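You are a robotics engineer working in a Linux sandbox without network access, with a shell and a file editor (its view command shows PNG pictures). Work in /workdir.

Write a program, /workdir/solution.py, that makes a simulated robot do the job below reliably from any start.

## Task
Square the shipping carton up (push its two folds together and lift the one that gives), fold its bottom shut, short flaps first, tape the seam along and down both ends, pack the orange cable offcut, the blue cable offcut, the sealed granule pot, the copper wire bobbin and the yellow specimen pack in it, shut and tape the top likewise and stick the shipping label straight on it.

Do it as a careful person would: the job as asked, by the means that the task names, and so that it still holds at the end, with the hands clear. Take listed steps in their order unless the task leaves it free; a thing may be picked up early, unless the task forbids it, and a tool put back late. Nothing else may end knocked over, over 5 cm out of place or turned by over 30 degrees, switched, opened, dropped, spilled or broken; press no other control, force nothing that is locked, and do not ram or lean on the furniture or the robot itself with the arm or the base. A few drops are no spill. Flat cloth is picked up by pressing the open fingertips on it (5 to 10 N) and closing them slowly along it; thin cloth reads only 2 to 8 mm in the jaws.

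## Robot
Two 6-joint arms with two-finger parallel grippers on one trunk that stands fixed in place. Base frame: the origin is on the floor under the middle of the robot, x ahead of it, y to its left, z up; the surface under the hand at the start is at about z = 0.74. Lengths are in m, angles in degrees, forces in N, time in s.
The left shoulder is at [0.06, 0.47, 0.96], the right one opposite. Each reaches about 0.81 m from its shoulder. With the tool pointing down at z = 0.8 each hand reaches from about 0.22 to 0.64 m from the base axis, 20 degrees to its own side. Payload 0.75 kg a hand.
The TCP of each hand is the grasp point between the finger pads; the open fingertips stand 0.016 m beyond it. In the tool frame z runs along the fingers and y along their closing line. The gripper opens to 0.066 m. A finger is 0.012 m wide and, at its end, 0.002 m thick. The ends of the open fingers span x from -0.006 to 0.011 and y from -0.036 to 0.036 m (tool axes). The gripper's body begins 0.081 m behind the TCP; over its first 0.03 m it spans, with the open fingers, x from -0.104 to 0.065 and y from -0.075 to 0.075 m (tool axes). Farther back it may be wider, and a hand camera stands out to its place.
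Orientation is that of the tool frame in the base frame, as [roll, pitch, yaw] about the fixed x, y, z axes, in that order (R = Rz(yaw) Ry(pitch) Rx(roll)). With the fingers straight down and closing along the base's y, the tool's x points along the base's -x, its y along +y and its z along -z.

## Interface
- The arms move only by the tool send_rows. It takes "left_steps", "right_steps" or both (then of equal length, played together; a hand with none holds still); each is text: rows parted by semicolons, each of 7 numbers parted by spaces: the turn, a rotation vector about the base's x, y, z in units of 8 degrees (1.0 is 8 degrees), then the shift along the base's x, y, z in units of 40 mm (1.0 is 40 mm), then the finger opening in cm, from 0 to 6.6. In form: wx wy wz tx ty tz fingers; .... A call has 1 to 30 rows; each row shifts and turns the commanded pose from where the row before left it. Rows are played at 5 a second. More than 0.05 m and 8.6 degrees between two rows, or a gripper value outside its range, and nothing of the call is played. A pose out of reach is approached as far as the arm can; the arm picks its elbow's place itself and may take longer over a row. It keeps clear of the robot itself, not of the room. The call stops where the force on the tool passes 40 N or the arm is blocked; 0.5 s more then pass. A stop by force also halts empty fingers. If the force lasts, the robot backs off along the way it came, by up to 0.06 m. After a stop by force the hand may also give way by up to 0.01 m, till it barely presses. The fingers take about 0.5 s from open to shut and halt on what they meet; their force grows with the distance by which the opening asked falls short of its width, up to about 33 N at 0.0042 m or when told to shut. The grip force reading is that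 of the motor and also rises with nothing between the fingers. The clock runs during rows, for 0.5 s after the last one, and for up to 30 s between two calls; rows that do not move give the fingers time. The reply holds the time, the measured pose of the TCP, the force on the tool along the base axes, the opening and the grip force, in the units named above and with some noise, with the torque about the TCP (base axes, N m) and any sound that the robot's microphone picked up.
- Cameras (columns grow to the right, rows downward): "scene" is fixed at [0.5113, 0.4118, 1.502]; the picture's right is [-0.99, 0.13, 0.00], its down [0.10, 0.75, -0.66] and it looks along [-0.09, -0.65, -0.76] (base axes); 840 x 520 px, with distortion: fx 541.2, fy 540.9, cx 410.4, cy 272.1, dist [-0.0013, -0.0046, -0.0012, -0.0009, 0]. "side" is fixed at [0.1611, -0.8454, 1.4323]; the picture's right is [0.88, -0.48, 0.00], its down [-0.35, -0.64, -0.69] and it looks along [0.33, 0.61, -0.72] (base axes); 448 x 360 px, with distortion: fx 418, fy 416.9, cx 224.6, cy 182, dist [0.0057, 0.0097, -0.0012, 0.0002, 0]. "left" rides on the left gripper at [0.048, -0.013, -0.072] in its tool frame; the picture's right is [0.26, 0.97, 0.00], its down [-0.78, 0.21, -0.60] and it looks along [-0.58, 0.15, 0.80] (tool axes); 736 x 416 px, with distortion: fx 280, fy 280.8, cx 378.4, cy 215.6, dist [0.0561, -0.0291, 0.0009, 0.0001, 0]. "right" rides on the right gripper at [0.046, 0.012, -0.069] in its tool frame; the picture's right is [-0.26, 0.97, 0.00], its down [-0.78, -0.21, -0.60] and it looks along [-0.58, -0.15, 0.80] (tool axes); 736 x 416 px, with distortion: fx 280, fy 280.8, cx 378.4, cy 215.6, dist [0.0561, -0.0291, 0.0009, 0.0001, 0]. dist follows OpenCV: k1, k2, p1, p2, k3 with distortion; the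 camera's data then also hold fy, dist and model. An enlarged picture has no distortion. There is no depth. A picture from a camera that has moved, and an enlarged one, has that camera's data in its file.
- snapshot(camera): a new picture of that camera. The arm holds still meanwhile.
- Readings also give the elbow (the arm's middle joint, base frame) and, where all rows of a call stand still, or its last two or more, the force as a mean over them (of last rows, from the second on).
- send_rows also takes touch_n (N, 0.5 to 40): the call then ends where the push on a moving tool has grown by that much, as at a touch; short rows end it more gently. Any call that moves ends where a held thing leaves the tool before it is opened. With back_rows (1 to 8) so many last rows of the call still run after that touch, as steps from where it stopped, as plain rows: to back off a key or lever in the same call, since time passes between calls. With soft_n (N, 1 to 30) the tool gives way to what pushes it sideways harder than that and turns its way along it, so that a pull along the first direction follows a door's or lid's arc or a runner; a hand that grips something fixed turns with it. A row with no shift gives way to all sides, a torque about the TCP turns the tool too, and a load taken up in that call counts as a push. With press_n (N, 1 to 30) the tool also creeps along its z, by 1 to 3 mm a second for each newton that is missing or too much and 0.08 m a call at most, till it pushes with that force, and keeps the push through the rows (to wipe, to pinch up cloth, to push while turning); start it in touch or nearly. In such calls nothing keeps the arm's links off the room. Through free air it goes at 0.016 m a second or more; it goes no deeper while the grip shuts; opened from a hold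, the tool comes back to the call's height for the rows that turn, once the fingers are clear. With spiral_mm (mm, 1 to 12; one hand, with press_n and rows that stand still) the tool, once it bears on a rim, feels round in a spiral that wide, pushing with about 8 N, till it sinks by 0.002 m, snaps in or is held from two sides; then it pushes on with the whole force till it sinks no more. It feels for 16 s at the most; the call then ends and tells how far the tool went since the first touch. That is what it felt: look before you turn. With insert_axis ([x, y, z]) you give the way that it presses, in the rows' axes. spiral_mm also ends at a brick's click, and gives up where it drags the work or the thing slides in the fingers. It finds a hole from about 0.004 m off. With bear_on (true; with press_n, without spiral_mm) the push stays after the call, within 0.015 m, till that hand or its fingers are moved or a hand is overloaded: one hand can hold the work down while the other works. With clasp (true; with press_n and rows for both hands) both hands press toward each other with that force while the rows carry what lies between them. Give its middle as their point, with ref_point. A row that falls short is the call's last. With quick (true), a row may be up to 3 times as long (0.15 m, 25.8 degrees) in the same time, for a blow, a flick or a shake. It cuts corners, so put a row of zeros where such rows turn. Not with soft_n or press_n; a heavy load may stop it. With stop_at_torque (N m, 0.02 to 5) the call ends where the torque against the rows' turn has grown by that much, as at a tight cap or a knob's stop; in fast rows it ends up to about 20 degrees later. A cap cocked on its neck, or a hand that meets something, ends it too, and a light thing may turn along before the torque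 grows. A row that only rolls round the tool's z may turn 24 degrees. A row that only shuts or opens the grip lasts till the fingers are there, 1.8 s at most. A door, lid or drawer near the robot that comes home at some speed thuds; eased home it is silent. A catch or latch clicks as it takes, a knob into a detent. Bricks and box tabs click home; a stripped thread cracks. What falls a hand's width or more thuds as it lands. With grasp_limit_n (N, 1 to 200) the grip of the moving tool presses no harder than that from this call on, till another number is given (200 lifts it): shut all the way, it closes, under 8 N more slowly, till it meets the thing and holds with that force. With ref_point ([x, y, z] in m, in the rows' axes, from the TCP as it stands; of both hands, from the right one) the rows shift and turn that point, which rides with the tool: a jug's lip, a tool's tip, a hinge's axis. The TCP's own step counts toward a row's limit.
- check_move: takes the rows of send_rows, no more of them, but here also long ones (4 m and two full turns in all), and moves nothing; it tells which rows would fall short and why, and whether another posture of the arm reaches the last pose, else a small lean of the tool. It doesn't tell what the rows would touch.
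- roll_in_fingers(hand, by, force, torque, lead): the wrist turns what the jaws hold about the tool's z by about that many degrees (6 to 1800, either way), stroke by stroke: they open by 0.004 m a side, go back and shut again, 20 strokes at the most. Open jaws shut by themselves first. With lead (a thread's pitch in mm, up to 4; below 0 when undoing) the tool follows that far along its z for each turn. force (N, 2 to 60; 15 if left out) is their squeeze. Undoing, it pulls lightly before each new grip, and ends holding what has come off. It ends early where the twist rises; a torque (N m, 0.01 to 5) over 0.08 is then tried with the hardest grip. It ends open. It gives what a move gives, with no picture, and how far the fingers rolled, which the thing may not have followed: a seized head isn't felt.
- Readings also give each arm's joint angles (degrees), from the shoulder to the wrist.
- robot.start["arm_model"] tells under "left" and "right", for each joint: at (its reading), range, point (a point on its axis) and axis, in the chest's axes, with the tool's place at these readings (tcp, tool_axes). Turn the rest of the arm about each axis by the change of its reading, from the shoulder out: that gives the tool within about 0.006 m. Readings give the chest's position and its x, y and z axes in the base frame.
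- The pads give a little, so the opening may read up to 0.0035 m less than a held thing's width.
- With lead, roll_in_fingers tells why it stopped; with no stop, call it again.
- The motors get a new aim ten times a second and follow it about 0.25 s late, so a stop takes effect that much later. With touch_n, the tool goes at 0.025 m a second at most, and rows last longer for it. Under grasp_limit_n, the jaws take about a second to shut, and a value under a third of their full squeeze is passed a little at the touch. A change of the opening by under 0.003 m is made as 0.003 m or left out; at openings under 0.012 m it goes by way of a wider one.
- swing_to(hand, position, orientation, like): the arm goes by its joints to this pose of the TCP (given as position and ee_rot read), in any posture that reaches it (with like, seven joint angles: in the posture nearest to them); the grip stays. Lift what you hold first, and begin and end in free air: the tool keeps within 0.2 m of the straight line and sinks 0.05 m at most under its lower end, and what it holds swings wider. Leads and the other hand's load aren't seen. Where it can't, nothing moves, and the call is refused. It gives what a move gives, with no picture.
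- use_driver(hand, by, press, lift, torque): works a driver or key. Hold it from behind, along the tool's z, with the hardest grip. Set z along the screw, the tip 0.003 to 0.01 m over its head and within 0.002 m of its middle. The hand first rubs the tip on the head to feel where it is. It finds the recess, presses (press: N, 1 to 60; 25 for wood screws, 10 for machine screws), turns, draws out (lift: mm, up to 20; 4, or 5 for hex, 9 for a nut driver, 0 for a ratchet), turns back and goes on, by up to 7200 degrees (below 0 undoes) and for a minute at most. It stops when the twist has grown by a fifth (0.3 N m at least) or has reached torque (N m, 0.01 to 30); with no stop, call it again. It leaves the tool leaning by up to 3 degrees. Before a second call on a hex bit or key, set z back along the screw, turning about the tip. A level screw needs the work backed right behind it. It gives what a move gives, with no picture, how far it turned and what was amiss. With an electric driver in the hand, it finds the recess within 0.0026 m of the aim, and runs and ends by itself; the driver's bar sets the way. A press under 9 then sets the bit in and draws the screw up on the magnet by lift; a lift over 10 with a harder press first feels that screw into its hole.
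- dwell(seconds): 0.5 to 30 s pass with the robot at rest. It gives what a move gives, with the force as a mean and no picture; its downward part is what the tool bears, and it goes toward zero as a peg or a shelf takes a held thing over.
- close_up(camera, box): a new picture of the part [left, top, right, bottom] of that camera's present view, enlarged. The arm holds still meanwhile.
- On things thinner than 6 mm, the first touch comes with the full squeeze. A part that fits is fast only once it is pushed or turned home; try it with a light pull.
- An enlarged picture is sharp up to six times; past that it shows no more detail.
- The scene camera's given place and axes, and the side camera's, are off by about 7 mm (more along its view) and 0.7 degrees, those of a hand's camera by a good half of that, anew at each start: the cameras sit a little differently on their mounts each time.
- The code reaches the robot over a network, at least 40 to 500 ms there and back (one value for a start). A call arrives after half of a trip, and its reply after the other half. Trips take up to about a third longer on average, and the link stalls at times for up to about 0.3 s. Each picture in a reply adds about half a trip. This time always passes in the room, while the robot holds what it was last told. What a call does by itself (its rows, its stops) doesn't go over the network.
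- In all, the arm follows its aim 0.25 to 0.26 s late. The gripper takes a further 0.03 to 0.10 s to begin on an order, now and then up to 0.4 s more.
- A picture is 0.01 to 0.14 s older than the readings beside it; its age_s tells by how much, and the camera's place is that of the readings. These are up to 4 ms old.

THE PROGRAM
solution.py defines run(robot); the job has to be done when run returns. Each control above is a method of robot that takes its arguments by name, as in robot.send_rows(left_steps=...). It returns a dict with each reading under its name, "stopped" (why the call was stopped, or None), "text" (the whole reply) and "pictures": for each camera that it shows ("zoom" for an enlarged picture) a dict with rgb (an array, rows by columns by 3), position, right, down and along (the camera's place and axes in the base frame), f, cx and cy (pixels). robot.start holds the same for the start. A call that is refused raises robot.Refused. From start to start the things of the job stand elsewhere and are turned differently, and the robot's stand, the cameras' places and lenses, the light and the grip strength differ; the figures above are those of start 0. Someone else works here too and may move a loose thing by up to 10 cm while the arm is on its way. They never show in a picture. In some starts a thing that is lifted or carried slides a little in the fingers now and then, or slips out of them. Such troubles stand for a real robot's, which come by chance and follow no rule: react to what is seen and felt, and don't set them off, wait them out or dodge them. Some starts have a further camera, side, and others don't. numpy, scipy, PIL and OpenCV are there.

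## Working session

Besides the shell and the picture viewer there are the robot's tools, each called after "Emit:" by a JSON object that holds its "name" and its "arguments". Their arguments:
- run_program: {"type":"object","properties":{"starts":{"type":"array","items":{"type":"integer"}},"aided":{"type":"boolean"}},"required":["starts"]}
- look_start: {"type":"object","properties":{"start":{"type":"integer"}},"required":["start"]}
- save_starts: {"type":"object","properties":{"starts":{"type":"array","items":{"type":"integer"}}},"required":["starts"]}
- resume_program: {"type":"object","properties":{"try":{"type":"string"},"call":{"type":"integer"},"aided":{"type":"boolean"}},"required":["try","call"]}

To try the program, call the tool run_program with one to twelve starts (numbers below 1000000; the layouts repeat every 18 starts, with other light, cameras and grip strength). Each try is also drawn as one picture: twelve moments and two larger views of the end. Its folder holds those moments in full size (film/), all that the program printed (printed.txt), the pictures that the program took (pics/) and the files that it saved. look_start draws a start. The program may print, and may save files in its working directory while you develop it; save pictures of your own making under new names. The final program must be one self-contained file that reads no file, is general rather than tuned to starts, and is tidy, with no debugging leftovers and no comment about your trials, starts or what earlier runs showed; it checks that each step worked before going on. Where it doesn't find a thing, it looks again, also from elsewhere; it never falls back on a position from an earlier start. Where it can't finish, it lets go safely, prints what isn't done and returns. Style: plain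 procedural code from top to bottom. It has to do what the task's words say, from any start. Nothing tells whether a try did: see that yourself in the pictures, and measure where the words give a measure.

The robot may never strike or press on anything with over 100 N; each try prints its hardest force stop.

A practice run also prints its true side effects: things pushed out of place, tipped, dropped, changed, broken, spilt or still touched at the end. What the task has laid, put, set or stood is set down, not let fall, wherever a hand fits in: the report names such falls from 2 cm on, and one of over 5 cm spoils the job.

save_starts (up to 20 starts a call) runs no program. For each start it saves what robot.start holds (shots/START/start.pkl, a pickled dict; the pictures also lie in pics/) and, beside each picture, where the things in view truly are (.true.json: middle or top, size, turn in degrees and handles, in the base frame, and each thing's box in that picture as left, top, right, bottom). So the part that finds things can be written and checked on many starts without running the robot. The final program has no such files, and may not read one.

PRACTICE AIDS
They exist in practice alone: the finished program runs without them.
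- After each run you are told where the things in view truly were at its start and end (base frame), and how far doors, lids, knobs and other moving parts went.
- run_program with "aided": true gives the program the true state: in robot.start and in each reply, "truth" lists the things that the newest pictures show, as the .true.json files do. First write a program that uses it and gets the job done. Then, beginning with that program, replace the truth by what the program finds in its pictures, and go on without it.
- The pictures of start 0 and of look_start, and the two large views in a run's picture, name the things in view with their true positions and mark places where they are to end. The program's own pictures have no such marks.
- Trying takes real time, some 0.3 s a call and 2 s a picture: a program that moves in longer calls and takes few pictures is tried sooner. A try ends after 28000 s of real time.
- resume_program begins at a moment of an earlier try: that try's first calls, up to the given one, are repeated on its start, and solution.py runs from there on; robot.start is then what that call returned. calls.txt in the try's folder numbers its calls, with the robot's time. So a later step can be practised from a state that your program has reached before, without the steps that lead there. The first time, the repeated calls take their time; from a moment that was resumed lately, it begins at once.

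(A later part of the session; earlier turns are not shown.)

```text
truly, at the start (base frame, m): shipping carton middle [0.41, -0.072, 0.742], turned -80.0 degrees; orange cable offcut middle [0.327, 0.117, 0.754], turned 1.0 degrees; shipping carton inside top [0.366, -0.079, 0.828], turned -80.0 degrees; blue cable offcut middle [0.312, 0.172, 0.752], turned -3.0 degrees; sealed granule pot middle [0.27, 0.345, 0.76], turned 177.0 degrees; copper wire bobbin middle [0.368, 0.313, 0.758], turned 9.0 degrees; yellow specimen pack middle [0.452, 0.335, 0.754], turned 7.0 degrees; shipping label middle [0.462, 0.169, 0.815], turned -96.0 degrees; label feeder middle [0.488, 0.167, 0.777], turned -96.0 degrees; shipping carton left bottom flap middle [0.316, -0.052, 0.749], turned to 0.0 degrees (shut 90.0, open 0.0); shipping carton front bottom flap middle [0.318, -0.088, 0.742], turned to 0.0 degrees (shut 90.0, open 0.0); shipping carton left wall middle [0.404, -0.037, 0.749], turned to 2.0 degrees (shut 90.0, open 0.0); shipping carton back bottom flap middle [0.346, -0.255, 0.752], turned to 0.0 degrees (shut 90.0, open 0.0); shipping carton back wall middle [0.438, -0.239, 0.752], turned to 178.0 degrees (shut 90.0, open 0.0); shipping carton left top flap middle [0.493, -0.022, 0.749], turned to 0.0 degrees (shut 90.0, open 0.0); shipping carton front top flap middle [0.503, -0.056, 0.742], turned to 0.0 degrees (shut 90.0, open 0.0)
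truly, at the end (base frame, m): shipping carton middle [0.418, -0.121, 0.792], turned -50.0 degrees; orange cable offcut middle [0.381, -0.135, 0.761], turned -49.0 degrees; shipping carton inside top [0.352, -0.177, 0.748], turned -50.0 degrees; blue cable offcut middle [0.297, -0.188, 0.759], turned -48.0 degrees; copper wire bobbin middle [0.351, -0.18, 0.801], turned -106.0 degrees; yellow specimen pack middle [0.306, -0.122, 0.761], turned 42.0 degrees; shipping label middle [0.365, -0.128, 0.845], turned -142.0 degrees; red tape gun middle [0.499, -0.503, 0.769], turned -9.0 degrees; label feeder middle [0.488, 0.167, 0.777], turned -96.0 degrees; shipping carton right top flap middle [0.403, -0.239, 0.839], turned to 90.7 degrees (shut 90.0, open 0.0); shipping carton back top flap middle [0.321, -0.208, 0.843], turned to 89.9 degrees (shut 90.0, open 0.0); shipping carton back wall middle [0.288, -0.236, 0.792], turned to 91.4 degrees (shut 90.0, open 0.0); shipping carton right wall middle [0.432, -0.272, 0.792], turned to 88.6 degrees (shut 90.0, open 0.0)
truly, parts that move: shipping carton left bottom flap turns from 90 (shut) to 0 (open) degrees: 0 at the start, -27.4 to 144.4 on the way, 89.7 at the end; shipping carton front bottom flap turns from 90 (shut) to 0 (open) degrees: 0 at the start, 0 to 90.3 on the way, 90 at the end; shipping carton left wall turns from 90 (shut) to 0 (open) degrees: 2 at the start, 2 to 135 on the way, 88.6 at the end; shipping carton back bottom flap turns from 90 (shut) to 0 (open) degrees: 0 at the start, 0 to 90.3 on the way, 90 at the end; shipping carton back wall turns from 90 (shut) to 0 (open) degrees: 178 at the start, 45 to 178 on the way, 91.4 at the end; shipping carton left top flap turns from 90 (shut) to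 0 (open) degrees: 0 at the start, 0 to 137.1 on the way, 90.1 at the end; shipping carton front top flap turns from 90 (shut) to 0 (open) degrees: 0 at the start, -3.4 to 90.4 on the way, 90.3 at the end; shipping carton back top flap turns from 90 (shut) to 0 (open) degrees: 0 at the start, -4.6 to 90.3 on the way, 89.9 at the end

start 70: the program ran to its end; ended at 1381 s after 608 calls; force stops 0; side effects: none; picture: runs/099_start70/film.png
truly, at the start (base frame, m): shipping carton middle [0.44, -0.218, 0.742], turned -87.0 degrees; orange cable offcut middle [0.407, -0.047, 0.754], turned -12.0 degrees; shipping carton inside top [0.395, -0.22, 0.828], turned -87.0 degrees; blue cable offcut middle [0.409, 0.024, 0.752], turned 2.0 degrees; sealed granule pot middle [0.503, 0.194, 0.76], turned 69.0 degrees; copper wire bobbin middle [0.434, 0.096, 0.758], turned -79.0 degrees; yellow specimen pack middle [0.318, 0.114, 0.754], turned -62.0 degrees; shipping label middle [0.571, 0.021, 0.815], turned -56.0 degrees; shipping carton left bottom flap middle [0.348, -0.187, 0.749], turned to 0.0 degrees (shut 90.0, open 0.0); shipping carton front bottom flap middle [0.346, -0.223, 0.742], turned to 0.0 degrees (shut 90.0, open 0.0); shipping carton left wall middle [0.438, -0.183, 0.749], turned to 2.0 degrees (shut 90.0, open 0.0); label feeder middle [0.592, 0.035, 0.777], turned -56.0 degrees; shipping carton back bottom flap middle [0.353, -0.392, 0.752], turned to 0.0 degrees (shut 90.0, open 0.0); shipping carton left top flap middle [0.528, -0.179, 0.749], turned to 0.0 degrees (shut 90.0, open 0.0); shipping carton back wall middle [0.447, -0.388, 0.752], turned to 178.0 degrees (shut 90.0, open 0.0); shipping carton front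 top flap middle [0.533, -0.214, 0.742], turned to 0.0 degrees (shut 90.0, open 0.0)
truly, at the end (base frame, m): shipping carton middle [0.431, -0.11, 0.792], turned -49.0 degrees; orange cable offcut middle [0.39, -0.114, 0.761], turned -49.0 degrees; shipping carton inside top [0.366, -0.167, 0.748], turned -49.0 degrees; blue cable offcut middle [0.347, -0.226, 0.759], turned -49.0 degrees; sealed granule pot middle [0.365, -0.175, 0.763], turned -42.0 degrees; copper wire bobbin middle [0.37, -0.171, 0.801], turned -161.0 degrees; yellow specimen pack middle [0.321, -0.115, 0.761], turned 41.0 degrees; shipping label middle [0.381, -0.122, 0.845], turned -144.0 degrees; shipping carton right top flap middle [0.418, -0.227, 0.839], turned to 90.0 degrees (shut 90.0, open 0.0); shipping carton back top flap middle [0.334, -0.197, 0.843], turned to 90.2 degrees (shut 90.0, open 0.0); shipping carton back wall middle [0.302, -0.226, 0.792], turned to 90.7 degrees (shut 90.0, open 0.0)
truly, parts that move: shipping carton left bottom flap turns from 90 (shut) to 0 (open) degrees: 0 at the start, -27.8 to 144.3 on the way, 89.7 at the end; shipping carton front bottom flap turns from 90 (shut) to 0 (open) degrees: 0 at the start, 0 to 90.3 on the way, 90 at the end; shipping carton left wall turns from 90 (shut) to 0 (open) degrees: 2 at the start, 2 to 135 on the way, 89.3 at the end; shipping carton back bottom flap turns from 90 (shut) to 0 (open) degrees: 0 at the start, 0 to 90.4 on the way, 90 at the end; shipping carton left top flap turns from 90 (shut) to 0 (open) degrees: 0 at the start, -27.6 to 137 on the way, 90 at the end; shipping carton back wall turns from 90 (shut) to 0 (open) degrees: 178 at the start, 45 to 178 on the way, 90.7 at the end; shipping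 carton front top flap turns from 90 (shut) to 0 (open) degrees: 0 at the start, -1.5 to 90.3 on the way, 90.3 at the end; shipping carton right bottom flap turns from 90 (shut) to 0 (open) degrees: -0 at the start, -34.1 to 147.6 on the way, 89.7 at the end

start 67: the program ran to its end; ended at 811 s after 333 calls; force stops 1, the hardest at 45 N; side effects: none; picture: runs/099_start67/film.png
truly, at the start (base frame, m): shipping carton middle [0.252, -0.233, 0.742], turned -84.0 degrees; orange cable offcut middle [0.283, -0.049, 0.754], turned 163.0 degrees; shipping carton inside top [0.208, -0.237, 0.828], turned -84.0 degrees; blue cable offcut middle [0.274, 0.023, 0.752], turned -3.0 degrees; sealed granule pot middle [0.345, 0.084, 0.76], turned -93.0 degrees; copper wire bobbin middle [0.372, 0.156, 0.758], turned 124.0 degrees; yellow specimen pack middle [0.521, 0.168, 0.754], turned 126.0 degrees; shipping label middle [0.481, 0.005, 0.815], turned -105.0 degrees; leaflet middle [0.601, -0.331, 0.873], turned -88.0 degrees; shipping carton back top flap middle [0.362, -0.393, 0.752], turned to 0.0 degrees (shut 90.0, open 0.0); shipping carton front top flap middle [0.346, -0.224, 0.742], turned to 0.0 degrees (shut 90.0, open 0.0); shipping carton left top flap middle [0.338, -0.189, 0.749], turned to 0.0 degrees (shut 90.0, open 0.0); shipping carton back wall middle [0.269, -0.402, 0.752], turned to 178.0 degrees (shut 90.0, open 0.0); label feeder middle [0.506, -0.001, 0.777], turned -105.0 degrees; shipping carton left wall middle [0.249, -0.198, 0.749], turned to 2.0 degrees (shut 90.0, open 0.0); shipping carton back bottom flap middle [0.175, -0.411, 0.752], turned to 0.0 degrees (shut 90.0, open 0.0)
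truly, at the end (base frame, m): shipping carton middle [0.179, 0.132, 0.876], turned -89.0 degrees; orange cable offcut middle [0.379, 0.255, 0.754], turned 151.0 degrees; shipping carton inside top [0.266, 0.134, 0.921], turned -89.0 degrees; blue cable offcut middle [0.368, 0.316, 0.752], turned -3.0 degrees; sealed granule pot middle [0.376, 0.2, 0.76], turned -158.0 degrees; copper wire bobbin middle [0.418, 0.186, 0.758], turned 87.0 degrees; yellow specimen pack middle [0.521, 0.168, 0.754], turned 126.0 degrees; shipping label middle [0.48, 0.007, 0.815], turned -104.0 degrees; shipping carton left bottom flap middle [0.264, 0.212, 0.923], turned to 89.8 degrees (shut 90.0, open 0.0); shipping carton left wall middle [0.263, 0.255, 0.876], turned to 89.6 degrees (shut 90.0, open 0.0); shipping carton back bottom flap middle [0.31, 0.134, 0.927], turned to 90.0 degrees (shut 90.0, open 0.0); shipping carton front bottom flap middle [0.222, 0.133, 0.927], turned to 89.9 degrees (shut 90.0, open 0.0); shipping carton back wall middle [0.353, 0.135, 0.876], turned to 90.4 degrees (shut 90.0, open 0.0); shipping carton right bottom flap middle [0.268, 0.055, 0.923], turned to 89.8 degrees (shut 90.0, open 0.0); shipping carton left top flap middle [0.263, 0.254, 0.787], turned to 1.2 degrees (shut 90.0, open 0.0); shipping carton back top flap middle [0.352, 0.135, 0.783], turned to 1.0 degrees (shut 90.0, open 0.0)
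truly, parts that move: shipping carton back top flap turns from 90 (shut) to 0 (open) degrees: 0 at the start, -0.3 to 2.5 on the way, 1 at the end; shipping carton front top flap turns from 90 (shut) to 0 (open) degrees: 0 at the start, -0.4 to 2 on the way, -0 at the end; shipping carton left top flap turns from 90 (shut) to 0 (open) degrees: 0 at the start, 0 to 1.2 on the way, 1.2 at the end; shipping carton back wall turns from 90 (shut) to 0 (open) degrees: 178 at the start, 45 to 178 on the way, 90.4 at the end; shipping carton left wall turns from 90 (shut) to 0 (open) degrees: 2 at the start, 2 to 135 on the way, 89.6 at the end; shipping carton back bottom flap turns from 90 (shut) to 0 (open) degrees: 0 at the start, 0 to 90.5 on the way, 90 at the end; shipping carton front bottom flap turns from 90 (shut) to 0 (open) degrees: 0 at the start, 0 to 90.3 on the way, 89.9 at the end; shipping carton left bottom flap turns from 90 (shut) to 0 (open) degrees: 0 at the start, -29.4 to 144.8 on the way, 89.8 at the end

start 73: the program ran to its end; ended at 1383 s after 596 calls; force stops 0; side effects: none; picture: runs/099_start73/film.png
truly, at the start (base frame, m): shipping carton middle [0.389, -0.181, 0.742], turned -105.0 degrees; orange cable offcut middle [0.298, 0.011, 0.754], turned 7.0 degrees; shipping carton inside top [0.346, -0.169, 0.828], turned -105.0 degrees; blue cable offcut middle [0.325, 0.07, 0.752], turned 0.0 degrees; sealed granule pot middle [0.375, 0.131, 0.76], turned -124.0 degrees; copper wire bobbin middle [0.285, 0.27, 0.758], turned 134.0 degrees; yellow specimen pack middle [0.433, 0.266, 0.754], turned -154.0 degrees; shipping label middle [0.55, 0.076, 0.815], turned -113.0 degrees; shipping carton left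 bottom flap middle [0.312, -0.123, 0.749], turned to 0.0 degrees (shut 90.0, open 0.0); shipping carton front bottom flap middle [0.298, -0.156, 0.742], turned to 0.0 degrees (shut 90.0, open 0.0); shipping carton left wall middle [0.398, -0.147, 0.749], turned to 2.0 degrees (shut 90.0, open 0.0); shipping carton back bottom flap middle [0.253, -0.32, 0.752], turned to 0.0 degrees (shut 90.0, open 0.0); shipping carton left top flap middle [0.485, -0.171, 0.749], turned to 0.0 degrees (shut 90.0, open 0.0); shipping carton back wall middle [0.344, -0.345, 0.752], turned to 178.0 degrees (shut 90.0, open 0.0); shipping carton front top flap middle [0.479, -0.206, 0.742], turned to 0.0 degrees (shut 90.0, open 0.0); label feeder middle [0.574, 0.066, 0.777], turned -113.0 degrees
truly, at the end (base frame, m): shipping carton middle [0.411, -0.107, 0.792], turned -49.0 degrees; orange cable offcut middle [0.369, -0.111, 0.761], turned 131.0 degrees; shipping carton inside top [0.345, -0.163, 0.748], turned -49.0 degrees; blue cable offcut middle [0.286, -0.178, 0.759], turned -51.0 degrees; sealed granule pot middle [0.348, -0.168, 0.763], turned 125.0 degrees; yellow specimen pack middle [0.301, -0.111, 0.761], turned 40.0 degrees; shipping label middle [0.36, -0.114, 0.845], turned -142.0 degrees; red tape gun middle [0.453, -0.6, 0.769], turned 29.0 degrees; shipping carton right top flap middle [0.397, -0.225, 0.838], turned to 91.0 degrees (shut 90.0, open 0.0); shipping carton back top flap middle [0.314, -0.194, 0.843], turned to 89.9 degrees (shut 90.0, open 0.0); shipping carton back wall middle [0.281, -0.222, 0.792], turned to 91.1 degrees (shut 90.0, open 0.0); shipping carton right wall middle [0.425, -0.257, 0.792], turned to 88.9 degrees (shut 90.0, open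 0.0)
truly, parts that move: shipping carton left bottom flap turns from 90 (shut) to 0 (open) degrees: 0 at the start, -29 to 144.4 on the way, 89.7 at the end; shipping carton front bottom flap turns from 90 (shut) to 0 (open) degrees: 0 at the start, 0 to 90.3 on the way, 90 at the end; shipping carton left wall turns from 90 (shut) to 0 (open) degrees: 2 at the start, 2 to 135 on the way, 88.9 at the end; shipping carton back bottom flap turns from 90 (shut) to 0 (open) degrees: 0 at the start, 0 to 90.3 on the way, 90 at the end; shipping carton left top flap turns from 90 (shut) to 0 (open) degrees: 0 at the start, -28.5 to 137.1 on the way, 90.1 at the end; shipping carton back wall turns from 90 (shut) to 0 (open) degrees: 178 at the start, 45 to 178 on the way, 91.1 at the end; shipping carton front top flap turns from 90 (shut) to 0 (open) degrees: 0 at the start, -6.3 to 90.3 on the way, 90.3 at the end; shipping carton back top flap turns from 90 (shut) to 0 (open) degrees: 0 at the start, -3.6 to 90.3 on the way, 89.9 at the end

start 80: the program ran to its end; ended at 1452 s after 633 calls; force stops 0; side effects: none; picture: runs/099_start80/film.png
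truly, at the start (base frame, m): orange cable offcut middle [0.353, -0.02, 0.754], turned 29.0 degrees; shipping carton inside top [0.382, -0.28, 0.828], turned -70.0 degrees; blue cable offcut middle [0.502, 0.194, 0.752], turned 162.0 degrees; sealed granule pot middle [0.309, 0.091, 0.76], turned 156.0 degrees; copper wire bobbin middle [0.39, 0.097, 0.758], turned -88.0 degrees; yellow specimen pack middle [0.547, 0.108, 0.754], turned -70.0 degrees; shipping label middle [0.556, -0.01, 0.815], turned -91.0 degrees; shipping carton left bottom flap middle [0.328, -0.262, 0.749], turned to 0.0 degrees (shut 90.0, open 0.0); spindle tube middle [0.5, 0.75, 0.788], turned -90.0 degrees; shipping carton left wall middle [0.412, -0.231, 0.749], turned to 2.0 degrees (shut 90.0, open 0.0); shipping carton front bottom flap middle [0.336, -0.296, 0.742], turned to 0.0 degrees (shut 90.0, open 0.0); drum stave middle [0.461, 0.833, 0.792], turned 180.0 degrees; drum stave middle [0.503, 0.833, 0.792], turned 180.0 degrees; shipping carton left top flap middle [0.497, -0.2, 0.749], turned to 0.0 degrees (shut 90.0, open 0.0); shipping carton front top flap middle [0.512, -0.232, 0.742], turned to 0.0 degrees (shut 90.0, open 0.0); drum stave middle [0.545, 0.833, 0.792], turned 180.0 degrees
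truly, at the end (base frame, m): shipping carton middle [0.438, -0.096, 0.792], turned -50.0 degrees; orange cable offcut middle [0.392, -0.104, 0.761], turned -50.0 degrees; shipping carton inside top [0.372, -0.153, 0.748], turned -50.0 degrees; blue cable offcut middle [0.316, -0.171, 0.759], turned 130.0 degrees; sealed granule pot middle [0.373, -0.161, 0.763], turned 121.0 degrees; copper wire bobbin middle [0.373, -0.161, 0.801], turned -122.0 degrees; yellow specimen pack middle [0.322, -0.104, 0.761], turned -138.0 degrees; shipping label middle [0.389, -0.109, 0.845], turned -142.0 degrees; red tape gun middle [0.467, -0.626, 0.769], turned 19.0 degrees; shipping carton right top flap middle [0.424, -0.213, 0.839], turned to 90.6 degrees (shut 90.0, open 0.0); shipping carton back top flap middle [0.339, -0.181, 0.843], turned to 89.9 degrees (shut 90.0, open 0.0)
truly, parts that move: shipping carton left bottom flap turns from 90 (shut) to 0 (open) degrees: 0 at the start, -28.3 to 144.3 on the way, 89.7 at the end; shipping carton left wall turns from 90 (shut) to 0 (open) degrees: 2 at the start, 2 to 135 on the way, 89.8 at the end; shipping carton front bottom flap turns from 90 (shut) to 0 (open) degrees: 0 at the start, 0 to 90.3 on the way, 90 at the end; shipping carton left top flap turns from 90 (shut) to 0 (open) degrees: 0 at the start, -28.3 to 137.1 on the way, 90.1 at the end; shipping carton front top flap turns from 90 (shut) to 0 (open) degrees: 0 at the start, -1.1 to 90.3 on the way, 90.3 at the end; shipping carton back bottom flap turns from 90 (shut) to 0 (open) degrees: 0 at the start, 0 to 90.4 on the way, 90 at the end; shipping carton right bottom flap turns from 90 (shut) to 0 (open) degrees: -0 at the start, -32.3 to 146 on the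 way, 89.7 at the end; shipping carton back wall turns from 90 (shut) to 0 (open) degrees: 178 at the start, 45 to 178 on the way, 90.2 at the end

start 74: the program ran to its end; ended at 1358 s after 613 calls; force stops 0; side effects: none; picture: runs/099_start74/film.png
truly, at the start (base frame, m): shipping carton middle [0.476, -0.221, 0.742], turned -99.0 degrees; orange cable offcut middle [0.349, -0.041, 0.754], turned 7.0 degrees; shipping carton inside top [0.432, -0.214, 0.828], turned -99.0 degrees; blue cable offcut middle [0.353, 0.02, 0.752], turned 5.0 degrees; sealed granule pot middle [0.468, 0.098, 0.76], turned 3.0 degrees; copper wire bobbin middle [0.467, 0.171, 0.758], turned 147.0 degrees; yellow specimen pack middle [0.343, 0.176, 0.754], turned 54.0 degrees; shipping label middle [0.567, 0.013, 0.815], turned -97.0 degrees; shipping carton left bottom flap middle [0.392, -0.172, 0.749], turned to 0.0 degrees (shut 90.0, open 0.0); shipping carton front bottom flap middle [0.383, -0.206, 0.742], turned to 0.0 degrees (shut 90.0, open 0.0); shipping carton back bottom flap middle [0.357, -0.374, 0.752], turned to 0.0 degrees (shut 90.0, open 0.0); shipping carton left wall middle [0.481, -0.186, 0.749], turned to 2.0 degrees (shut 90.0, open 0.0); shipping carton back wall middle [0.449, -0.389, 0.752], turned to 178.0 degrees (shut 90.0, open 0.0); label feeder middle [0.592, 0.01, 0.777], turned -97.0 degrees; shipping carton left top flap middle [0.57, -0.2, 0.749], turned to 0.0 degrees (shut 90.0, open 0.0); shipping carton front top flap middle [0.568, -0.235, 0.742], turned to 0.0 degrees (shut 90.0, open 0.0)
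truly, at the end (base frame, m): shipping carton middle [0.429, -0.095, 0.792], turned -48.0 degrees; orange cable offcut middle [0.386, -0.104, 0.761], turned -48.0 degrees; shipping carton inside top [0.365, -0.153, 0.748], turned -48.0 degrees; blue cable offcut middle [0.311, -0.174, 0.759], turned -46.0 degrees; sealed granule pot middle [0.37, -0.159, 0.763], turned -105.0 degrees; copper wire bobbin middle [0.368, -0.162, 0.801], turned 39.0 degrees; yellow specimen pack middle [0.311, -0.107, 0.761], turned 43.0 degrees; shipping label middle [0.376, -0.103, 0.845], turned -140.0 degrees; red tape gun middle [0.537, -0.595, 0.769], turned 2.0 degrees; shipping carton back top flap middle [0.333, -0.183, 0.843], turned to 90.0 degrees (shut 90.0, open 0.0); shipping carton right top flap middle [0.418, -0.212, 0.837], turned to 92.3 degrees (shut 90.0, open 0.0); shipping carton back wall middle [0.301, -0.212, 0.792], turned to 90.5 degrees (shut 90.0, open 0.0)
truly, parts that move: shipping carton left bottom flap turns from 90 (shut) to 0 (open) degrees: 0 at the start, -30.2 to 144.3 on the way, 89.7 at the end; shipping carton front bottom flap turns from 90 (shut) to 0 (open) degrees: 0 at the start, 0 to 90.3 on the way, 90 at the end; shipping carton back bottom flap turns from 90 (shut) to 0 (open) degrees: 0 at the start, 0 to 90.5 on the way, 90 at the end; shipping carton left wall turns from 90 (shut) to 0 (open) degrees: 2 at the start, 2 to 135 on the way, 89.5 at the end; shipping carton back wall turns from 90 (shut) to 0 (open) degrees: 178 at the start, 45 to 178 on the way, 90.5 at the end; shipping carton left top flap turns from 90 (shut) to 0 (open) degrees: 0 at the start, -29.2 to 137 on the way, 90.8 at the end; shipping carton front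 top flap turns from 90 (shut) to 0 (open) degrees: 0 at the start, -0.9 to 90.4 on the way, 90.3 at the end; shipping carton back top flap turns from 90 (shut) to 0 (open) degrees: 0 at the start, -4.7 to 90.4 on the way, 90 at the end

start 77: the program ran to its end; ended at 1505 s after 632 calls; force stops 0; side effects: none; picture: runs/099_start77/film.png
truly, at the start (base frame, m): shipping carton middle [0.432, -0.089, 0.742], turned -94.0 degrees; orange cable offcut middle [0.364, 0.096, 0.754], turned -3.0 degrees; shipping carton inside top [0.388, -0.086, 0.828], turned -94.0 degrees; blue cable offcut middle [0.255, 0.135, 0.752], turned -87.0 degrees; sealed granule pot middle [0.334, 0.379, 0.76], turned -25.0 degrees; copper wire bobbin middle [0.379, 0.257, 0.758], turned -136.0 degrees; yellow specimen pack middle [0.446, 0.182, 0.754], turned 84.0 degrees; shipping label middle [0.559, 0.157, 0.815], turned -98.0 degrees; shipping carton left wall middle [0.435, -0.054, 0.749], turned to 2.0 degrees (shut 90.0, open 0.0); shipping carton front bottom flap middle [0.339, -0.082, 0.742], turned to 0.0 degrees (shut 90.0, open 0.0); shipping carton left bottom flap middle [0.345, -0.048, 0.749], turned to 0.0 degrees (shut 90.0, open 0.0); shipping carton back wall middle [0.42, -0.259, 0.752], turned to 178.0 degrees (shut 90.0, open 0.0); shipping carton back bottom flap middle [0.326, -0.252, 0.752], turned to 0.0 degrees (shut 90.0, open 0.0); shipping carton front top flap middle [0.526, -0.097, 0.742], turned to 0.0 degrees (shut 90.0, open 0.0); shipping carton left top flap middle [0.525, -0.061, 0.749], turned to 0.0 degrees (shut 90.0, open 0.0); shipping carton right wall middle [0.417, -0.294, 0.745], turned to 2.0 degrees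 (shut 90.0, open 0.0)
truly, at the end (base frame, m): shipping carton middle [0.409, -0.098, 0.792], turned -48.0 degrees; orange cable offcut middle [0.362, -0.105, 0.761], turned -48.0 degrees; shipping carton inside top [0.345, -0.156, 0.748], turned -48.0 degrees; blue cable offcut middle [0.293, -0.171, 0.759], turned 131.0 degrees; sealed granule pot middle [0.348, -0.16, 0.763], turned -140.0 degrees; copper wire bobbin middle [0.346, -0.159, 0.801], turned -160.0 degrees; yellow specimen pack middle [0.297, -0.104, 0.761], turned -138.0 degrees; shipping label middle [0.36, -0.106, 0.845], turned -139.0 degrees; red tape gun middle [0.496, -0.491, 0.769], turned 2.0 degrees; shipping carton right top flap middle [0.398, -0.215, 0.839], turned to 90.6 degrees (shut 90.0, open 0.0); shipping carton back top flap middle [0.314, -0.187, 0.843], turned to 89.9 degrees (shut 90.0, open 0.0); shipping carton back wall middle [0.282, -0.216, 0.792], turned to 90.8 degrees (shut 90.0, open 0.0); shipping carton right wall middle [0.427, -0.247, 0.792], turned to 89.2 degrees (shut 90.0, open 0.0)
truly, parts that move: shipping carton left wall turns from 90 (shut) to 0 (open) degrees: 2 at the start, 2 to 135 on the way, 89.2 at the end; shipping carton front bottom flap turns from 90 (shut) to 0 (open) degrees: 0 at the start, 0 to 90.3 on the way, 90 at the end; shipping carton left bottom flap turns from 90 (shut) to 0 (open) degrees: 0 at the start, -27.8 to 144.5 on the way, 89.7 at the end; shipping carton back wall turns from 90 (shut) to 0 (open) degrees: 178 at the start, 45 to 178 on the way, 90.8 at the end; shipping carton back bottom flap turns from 90 (shut) to 0 (open) degrees: 0 at the start, 0 to 90.5 on the way, 90 at the end; shipping carton front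 top flap turns from 90 (shut) to 0 (open) degrees: 0 at the start, -2.8 to 90.3 on the way, 90.3 at the end; shipping carton left top flap turns from 90 (shut) to 0 (open) degrees: 0 at the start, -27.9 to 137 on the way, 90.1 at the end; shipping carton right wall turns from 90 (shut) to 0 (open) degrees: 2 at the start, 2 to 135 on the way, 89.2 at the end

start 79: the program ran to its end; ended at 1455 s after 635 calls; force stops 0; side effects: none; picture: runs/099_start79/film.png
truly, at the start (base frame, m): shipping carton middle [0.439, -0.29, 0.742], turned -89.0 degrees; orange cable offcut middle [0.369, 0.113, 0.754], turned -89.0 degrees; shipping carton inside top [0.395, -0.291, 0.828], turned -89.0 degrees; blue cable offcut middle [0.449, -0.012, 0.752], turned -10.0 degrees; sealed granule pot middle [0.495, 0.064, 0.76], turned 109.0 degrees; copper wire bobbin middle [0.409, -0.092, 0.758], turned 73.0 degrees; yellow specimen pack middle [0.644, 0.076, 0.754], turned 4.0 degrees; shipping label middle [0.599, -0.072, 0.815], turned -92.0 degrees; shipping carton left wall middle [0.439, -0.255, 0.749], turned to 2.0 degrees (shut 90.0, open 0.0); shipping carton left bottom flap middle [0.349, -0.256, 0.749], turned to 0.0 degrees (shut 90.0, open 0.0); shipping carton front bottom flap middle [0.345, -0.291, 0.742], turned to 0.0 degrees (shut 90.0, open 0.0); shipping carton back wall middle [0.441, -0.46, 0.752], turned to 178.0 degrees (shut 90.0, open 0.0); shipping carton left top flap middle [0.529, -0.254, 0.749], turned to 0.0 degrees (shut 90.0, open 0.0); shipping carton back bottom flap middle [0.347, -0.461, 0.752], turned to 0.0 degrees (shut 90.0, open 0.0); shipping carton front top flap middle [0.533, -0.289, 0.742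], turned to 0.0 degrees (shut 90.0, open 0.0); shipping carton right wall middle [0.442, -0.495, 0.745], turned to 2.0 degrees (shut 90.0, open 0.0)
truly, at the end (base frame, m): shipping carton middle [0.453, -0.104, 0.792], turned -47.0 degrees; orange cable offcut middle [0.409, -0.109, 0.761], turned -47.0 degrees; shipping carton inside top [0.389, -0.163, 0.748], turned -47.0 degrees; blue cable offcut middle [0.333, -0.183, 0.759], turned -50.0 degrees; sealed granule pot middle [0.388, -0.171, 0.763], turned 4.0 degrees; copper wire bobbin middle [0.396, -0.168, 0.801], turned -31.0 degrees; yellow specimen pack middle [0.341, -0.112, 0.761], turned 43.0 degrees; shipping label middle [0.404, -0.12, 0.845], turned -140.0 degrees; shipping carton back top flap middle [0.358, -0.193, 0.843], turned to 89.9 degrees (shut 90.0, open 0.0); shipping carton back wall middle [0.326, -0.223, 0.792], turned to 90.4 degrees (shut 90.0, open 0.0); shipping carton right top flap middle [0.443, -0.222, 0.838], turned to 90.9 degrees (shut 90.0, open 0.0)
truly, parts that move: shipping carton left wall turns from 90 (shut) to 0 (open) degrees: 2 at the start, 2 to 135 on the way, 89.6 at the end; shipping carton left bottom flap turns from 90 (shut) to 0 (open) degrees: 0 at the start, -27.5 to 144.2 on the way, 89.7 at the end; shipping carton front bottom flap turns from 90 (shut) to 0 (open) degrees: 0 at the start, 0 to 90.3 on the way, 90 at the end; shipping carton back wall turns from 90 (shut) to 0 (open) degrees: 178 at the start, 45 to 178 on the way, 90.4 at the end; shipping carton left top flap turns from 90 (shut) to 0 (open) degrees: 0 at the start, -25 to 137 on the way, 90.1 at the end; shipping carton back bottom flap turns from 90 (shut) to 0 (open) degrees: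 0 at the start, 0 to 90.3 on the way, 90 at the end; shipping carton front top flap turns from 90 (shut) to 0 (open) degrees: 0 at the start, -1.5 to 90.4 on the way, 90.3 at the end; shipping carton right wall turns from 90 (shut) to 0 (open) degrees: 2 at the start, 2 to 135 on the way, 89.6 at the end

start 86: the program ran to its end; ended at 1524 s after 594 calls; force stops 0; side effects: none; picture: runs/099_start86/film.png
truly, at the start (base frame, m): shipping carton middle [0.44, -0.215, 0.742], turned -90.0 degrees; orange cable offcut middle [0.375, -0.04, 0.754], turned 0.0 degrees; shipping carton inside top [0.395, -0.215, 0.828], turned -90.0 degrees; blue cable offcut middle [0.375, 0.02, 0.752], turned 0.0 degrees; sealed granule pot middle [0.378, 0.122, 0.76], turned 159.0 degrees; copper wire bobbin middle [0.504, 0.208, 0.758], turned 161.0 degrees; yellow specimen pack middle [0.51, 0.115, 0.754], turned -90.0 degrees; shipping label middle [0.56, 0.0, 0.815], turned -90.0 degrees; shipping carton left bottom flap middle [0.35, -0.18, 0.749], turned to 0.0 degrees (shut 90.0, open 0.0); shipping carton front bottom flap middle [0.346, -0.215, 0.742], turned to 0.0 degrees (shut 90.0, open 0.0); shipping carton left wall middle [0.44, -0.18, 0.749], turned to 2.0 degrees (shut 90.0, open 0.0); label feeder middle [0.586, 0.0, 0.777], turned -90.0 degrees; shipping carton back bottom flap middle [0.346, -0.385, 0.752], turned to 0.0 degrees (shut 90.0, open 0.0); shipping carton back wall middle [0.44, -0.385, 0.752], turned to 178.0 degrees (shut 90.0, open 0.0); shipping carton left top flap middle [0.53, -0.18, 0.749], turned to 0.0 degrees (shut 90.0, open 0.0); shipping carton front top flap middle [0.534, -0.215, 0.742], turned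 to 0.0 degrees (shut 90.0, open 0.0)
truly, at the end (base frame, m): shipping carton middle [0.437, -0.106, 0.792], turned -49.0 degrees; orange cable offcut middle [0.393, -0.114, 0.761], turned -47.0 degrees; shipping carton inside top [0.372, -0.163, 0.748], turned -49.0 degrees; blue cable offcut middle [0.316, -0.184, 0.759], turned -51.0 degrees; sealed granule pot middle [0.372, -0.172, 0.763], turned 82.0 degrees; copper wire bobbin middle [0.375, -0.169, 0.801], turned 53.0 degrees; yellow specimen pack middle [0.323, -0.115, 0.761], turned -137.0 degrees; shipping label middle [0.388, -0.115, 0.845], turned -141.0 degrees; red tape gun middle [0.457, -0.636, 0.769], turned 10.0 degrees; shipping carton back top flap middle [0.34, -0.192, 0.843], turned to 89.9 degrees (shut 90.0, open 0.0); shipping carton right top flap middle [0.424, -0.222, 0.838], turned to 91.1 degrees (shut 90.0, open 0.0); shipping carton back wall middle [0.307, -0.221, 0.792], turned to 90.3 degrees (shut 90.0, open 0.0)
truly, parts that move: shipping carton left bottom flap turns from 90 (shut) to 0 (open) degrees: 0 at the start, -29.2 to 144.7 on the way, 89.7 at the end; shipping carton front bottom flap turns from 90 (shut) to 0 (open) degrees: 0 at the start, 0 to 90.3 on the way, 90 at the end; shipping carton left wall turns from 90 (shut) to 0 (open) degrees: 2 at the start, 2 to 135 on the way, 89.7 at the end; shipping carton back bottom flap turns from 90 (shut) to 0 (open) degrees: 0 at the start, 0 to 90.5 on the way, 90 at the end; shipping carton back wall turns from 90 (shut) to 0 (open) degrees: 178 at the start, 45 to 178 on the way, 90.3 at the end; shipping carton left top flap turns from 90 (shut) to 0 (open) degrees: 0 at the start, -27.6 to 137 on the way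, 90.8 at the end; shipping carton front top flap turns from 90 (shut) to 0 (open) degrees: 0 at the start, -4.3 to 90.4 on the way, 90.3 at the end; shipping carton right bottom flap turns from 90 (shut) to 0 (open) degrees: -0 at the start, -33.6 to 148.6 on the way, 89.7 at the end
```

```bash
cd /workdir; for s in 58 64 65 66 70 67 73 80 74 77 79 86; do echo "== $s"; grep "STOP\|FAILED\|NO TAPE\|NOT SEEN\|JAM\|NOT IN\|GUN\|HELD\|  L \|CRASH\|searched\|drew\|~" runs/099_start$s/log.txt | cut -c1-170; done
```

```text
== 58
  STOP 79 open_flat ['square_up:1801'] stopped in row 5 (right hand): F passed its limit at 43 N (the readings are from after the
  NOT SEEN 97 lying
  GUN 199 47 0 -3 0 -3 34/56 grip 31.9
    ~ 224 snap
  GUN 536 47 0 -1 0 -2 45/80 grip 31.7
    ~ 560 rip, snap, rip
    ~ 561 snap
  HELD 588 (-63, 90) 0 4 0 34 19 53/86
   L [0.365, -0.115, 0.845] off 1.0 tilt 0 [0.844, 0.845]
== 64
  NOT SEEN 84 lying
  STOP 106 open_flat ['square_up:1801'] stopped in row 5 (right hand): F passed its limit at 45 N (the readings are from after the
  NOT SEEN 120 lying
  STOP 142 open_flat ['square_up:1801'] stopped in row 9 (right hand): F passed its limit at 46 N (the readings are from after the
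  NOT SEEN 156 lying
FAILED opened 156 the carton would not open
== 65
  searched copper wire bobbin
  GUN 178 47 0 -5 0 2 27/63 grip 32.7
    ~ 194 snap
    ~ 210 snap
  NO TAPE 222 left
  GUN 237 48 0 -2 0 -2 24/57 grip 32.8
    ~ 262 snap
  GUN 581 46 0 -1 0 -1 37/67 grip 32.7
    ~ 605 rip, snap, rip
    ~ 606 snap
  HELD 633 (-63, 90) 0 1 2 17 8 63/69
   L [0.375, -0.125, 0.845] off -3.0 tilt 0 [0.844, 0.845]
== 66
  searched label
  STOP 90 open_flat ['square_up:1801'] stopped in row 9 (right hand): F passed its limit at 46 N (the readings are from after the
  searched tape gun
  GUN 191 46 0 0 0 1 36/58 grip 23.1
    ~ 218 snap
  STOP 221 put_gun_back ['tape_up:1623'] right: row 15 (row 15: the arm can't take that pose from this posture; short by 0.004 m an
  searched orange cable offcut
  searched copper wire bobbin
  searched yellow specimen pack
  searched tape gun
  GUN 569 46 0 -2 0 1 45/79 grip 23.2
    ~ 593 rip, snap, rip
    ~ 594 snap
  HELD 619 (-63, 90) 2 -2 2 20 9 38/67
   L [0.365, -0.128, 0.845] off -2.0 tilt 0 [0.844, 0.845]
== 70
  GUN 167 47 0 0 0 -3 28/59 grip 33.1
    ~ 192 snap
  GUN 532 47 0 1 0 -2 37/71 grip 33.1
    ~ 556 snap
  HELD 585 (-63, -90) 3 -2 5 34 19 51/77
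   L [0.381, -0.122, 0.845] off -5.0 tilt 0 [0.844, 0.845]
== 67
  STOP 83 open_flat ['square_up:1801'] stopped in row 6 (right hand): F passed its limit at 45 N (the readings are from after the
  NOT SEEN 97 lying
  GUN 206 47 0 0 0 -4 33/58 grip 31.1
    ~ 246 snap
  NO TAPE 260 right
  GUN 274 48 0 -1 0 -4 34/71 grip 30.9
    ~ 291 snap
  NOT SEEN 330 bottom up
FAILED pics 330 the carton was not found
== 73
  GUN 184 47 0 -4 0 -4 36/60 grip 32.6
    ~ 209 snap
  GUN 519 47 0 -3 0 -3 41/81 grip 32.8
    ~ 543 rip, snap, rip
    ~ 544 snap
  HELD 571 (-63, 90) -1 2 3 32 17 50/76
   L [0.36, -0.114, 0.845] off -3.0 tilt 0 [0.844, 0.845]
== 80
  GUN 155 46 0 -3 0 -4 33/57 grip 28.7
    ~ 180 snap
  GUN 557 47 0 -2 0 -5 40/67 grip 28.5
    ~ 581 rip, snap, rip
    ~ 582 snap
  HELD 609 (-63, 90) -4 2 3 18 9 59/66
   L [0.389, -0.109, 0.845] off -2.0 tilt 0 [0.844, 0.845]
== 74
  GUN 171 47 0 0 0 -7 31/58 grip 25.7
    ~ 197 snap
  GUN 537 48 0 -2 0 -6 38/83 grip 25.9
    ~ 561 rip, snap, rip
    ~ 562 snap
  HELD 589 (-63, 90) -3 3 3 20 10 60/65
   L [0.376, -0.103, 0.845] off -2.0 tilt 0 [0.844, 0.845]
== 77
  GUN 186 50 0 -4 0 -3 36/67 grip 32.6
    ~ 213 snap
  GUN 557 49 0 -5 0 -2 52/84 grip 32.3
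    ~ 581 snap, rip, snap
  HELD 608 (-63, 90) 3 3 1 33 17 47/63
   L [0.36, -0.106, 0.845] off -1.0 tilt 0 [0.844, 0.845]
== 79
  searched label
  GUN 216 48 0 -1 0 -1 30/62 grip 32.6
    ~ 241 snap
  drew 460 left yellow specimen pack
  GUN 559 50 0 -4 0 2 36/72 grip 32.9
    ~ 583 rip, snap, rip
    ~ 584 snap
  HELD 611 (-63, 90) 0 2 4 32 17 50/78
   L [0.404, -0.12, 0.845] off -3.0 tilt 0 [0.844, 0.845]
== 86
  GUN 172 47 0 -1 0 -5 30/55 grip 32.9
    ~ 197 snap
  GUN 517 48 0 -2 0 -3 38/83 grip 33.0
    ~ 542 rip, rip, snap, rip
    ~ 543 snap
  HELD 570 (-63, 90) 0 1 3 18 9 60/66
   L [0.388, -0.115, 0.845] off -2.0 tilt 0 [0.844, 0.845]
```

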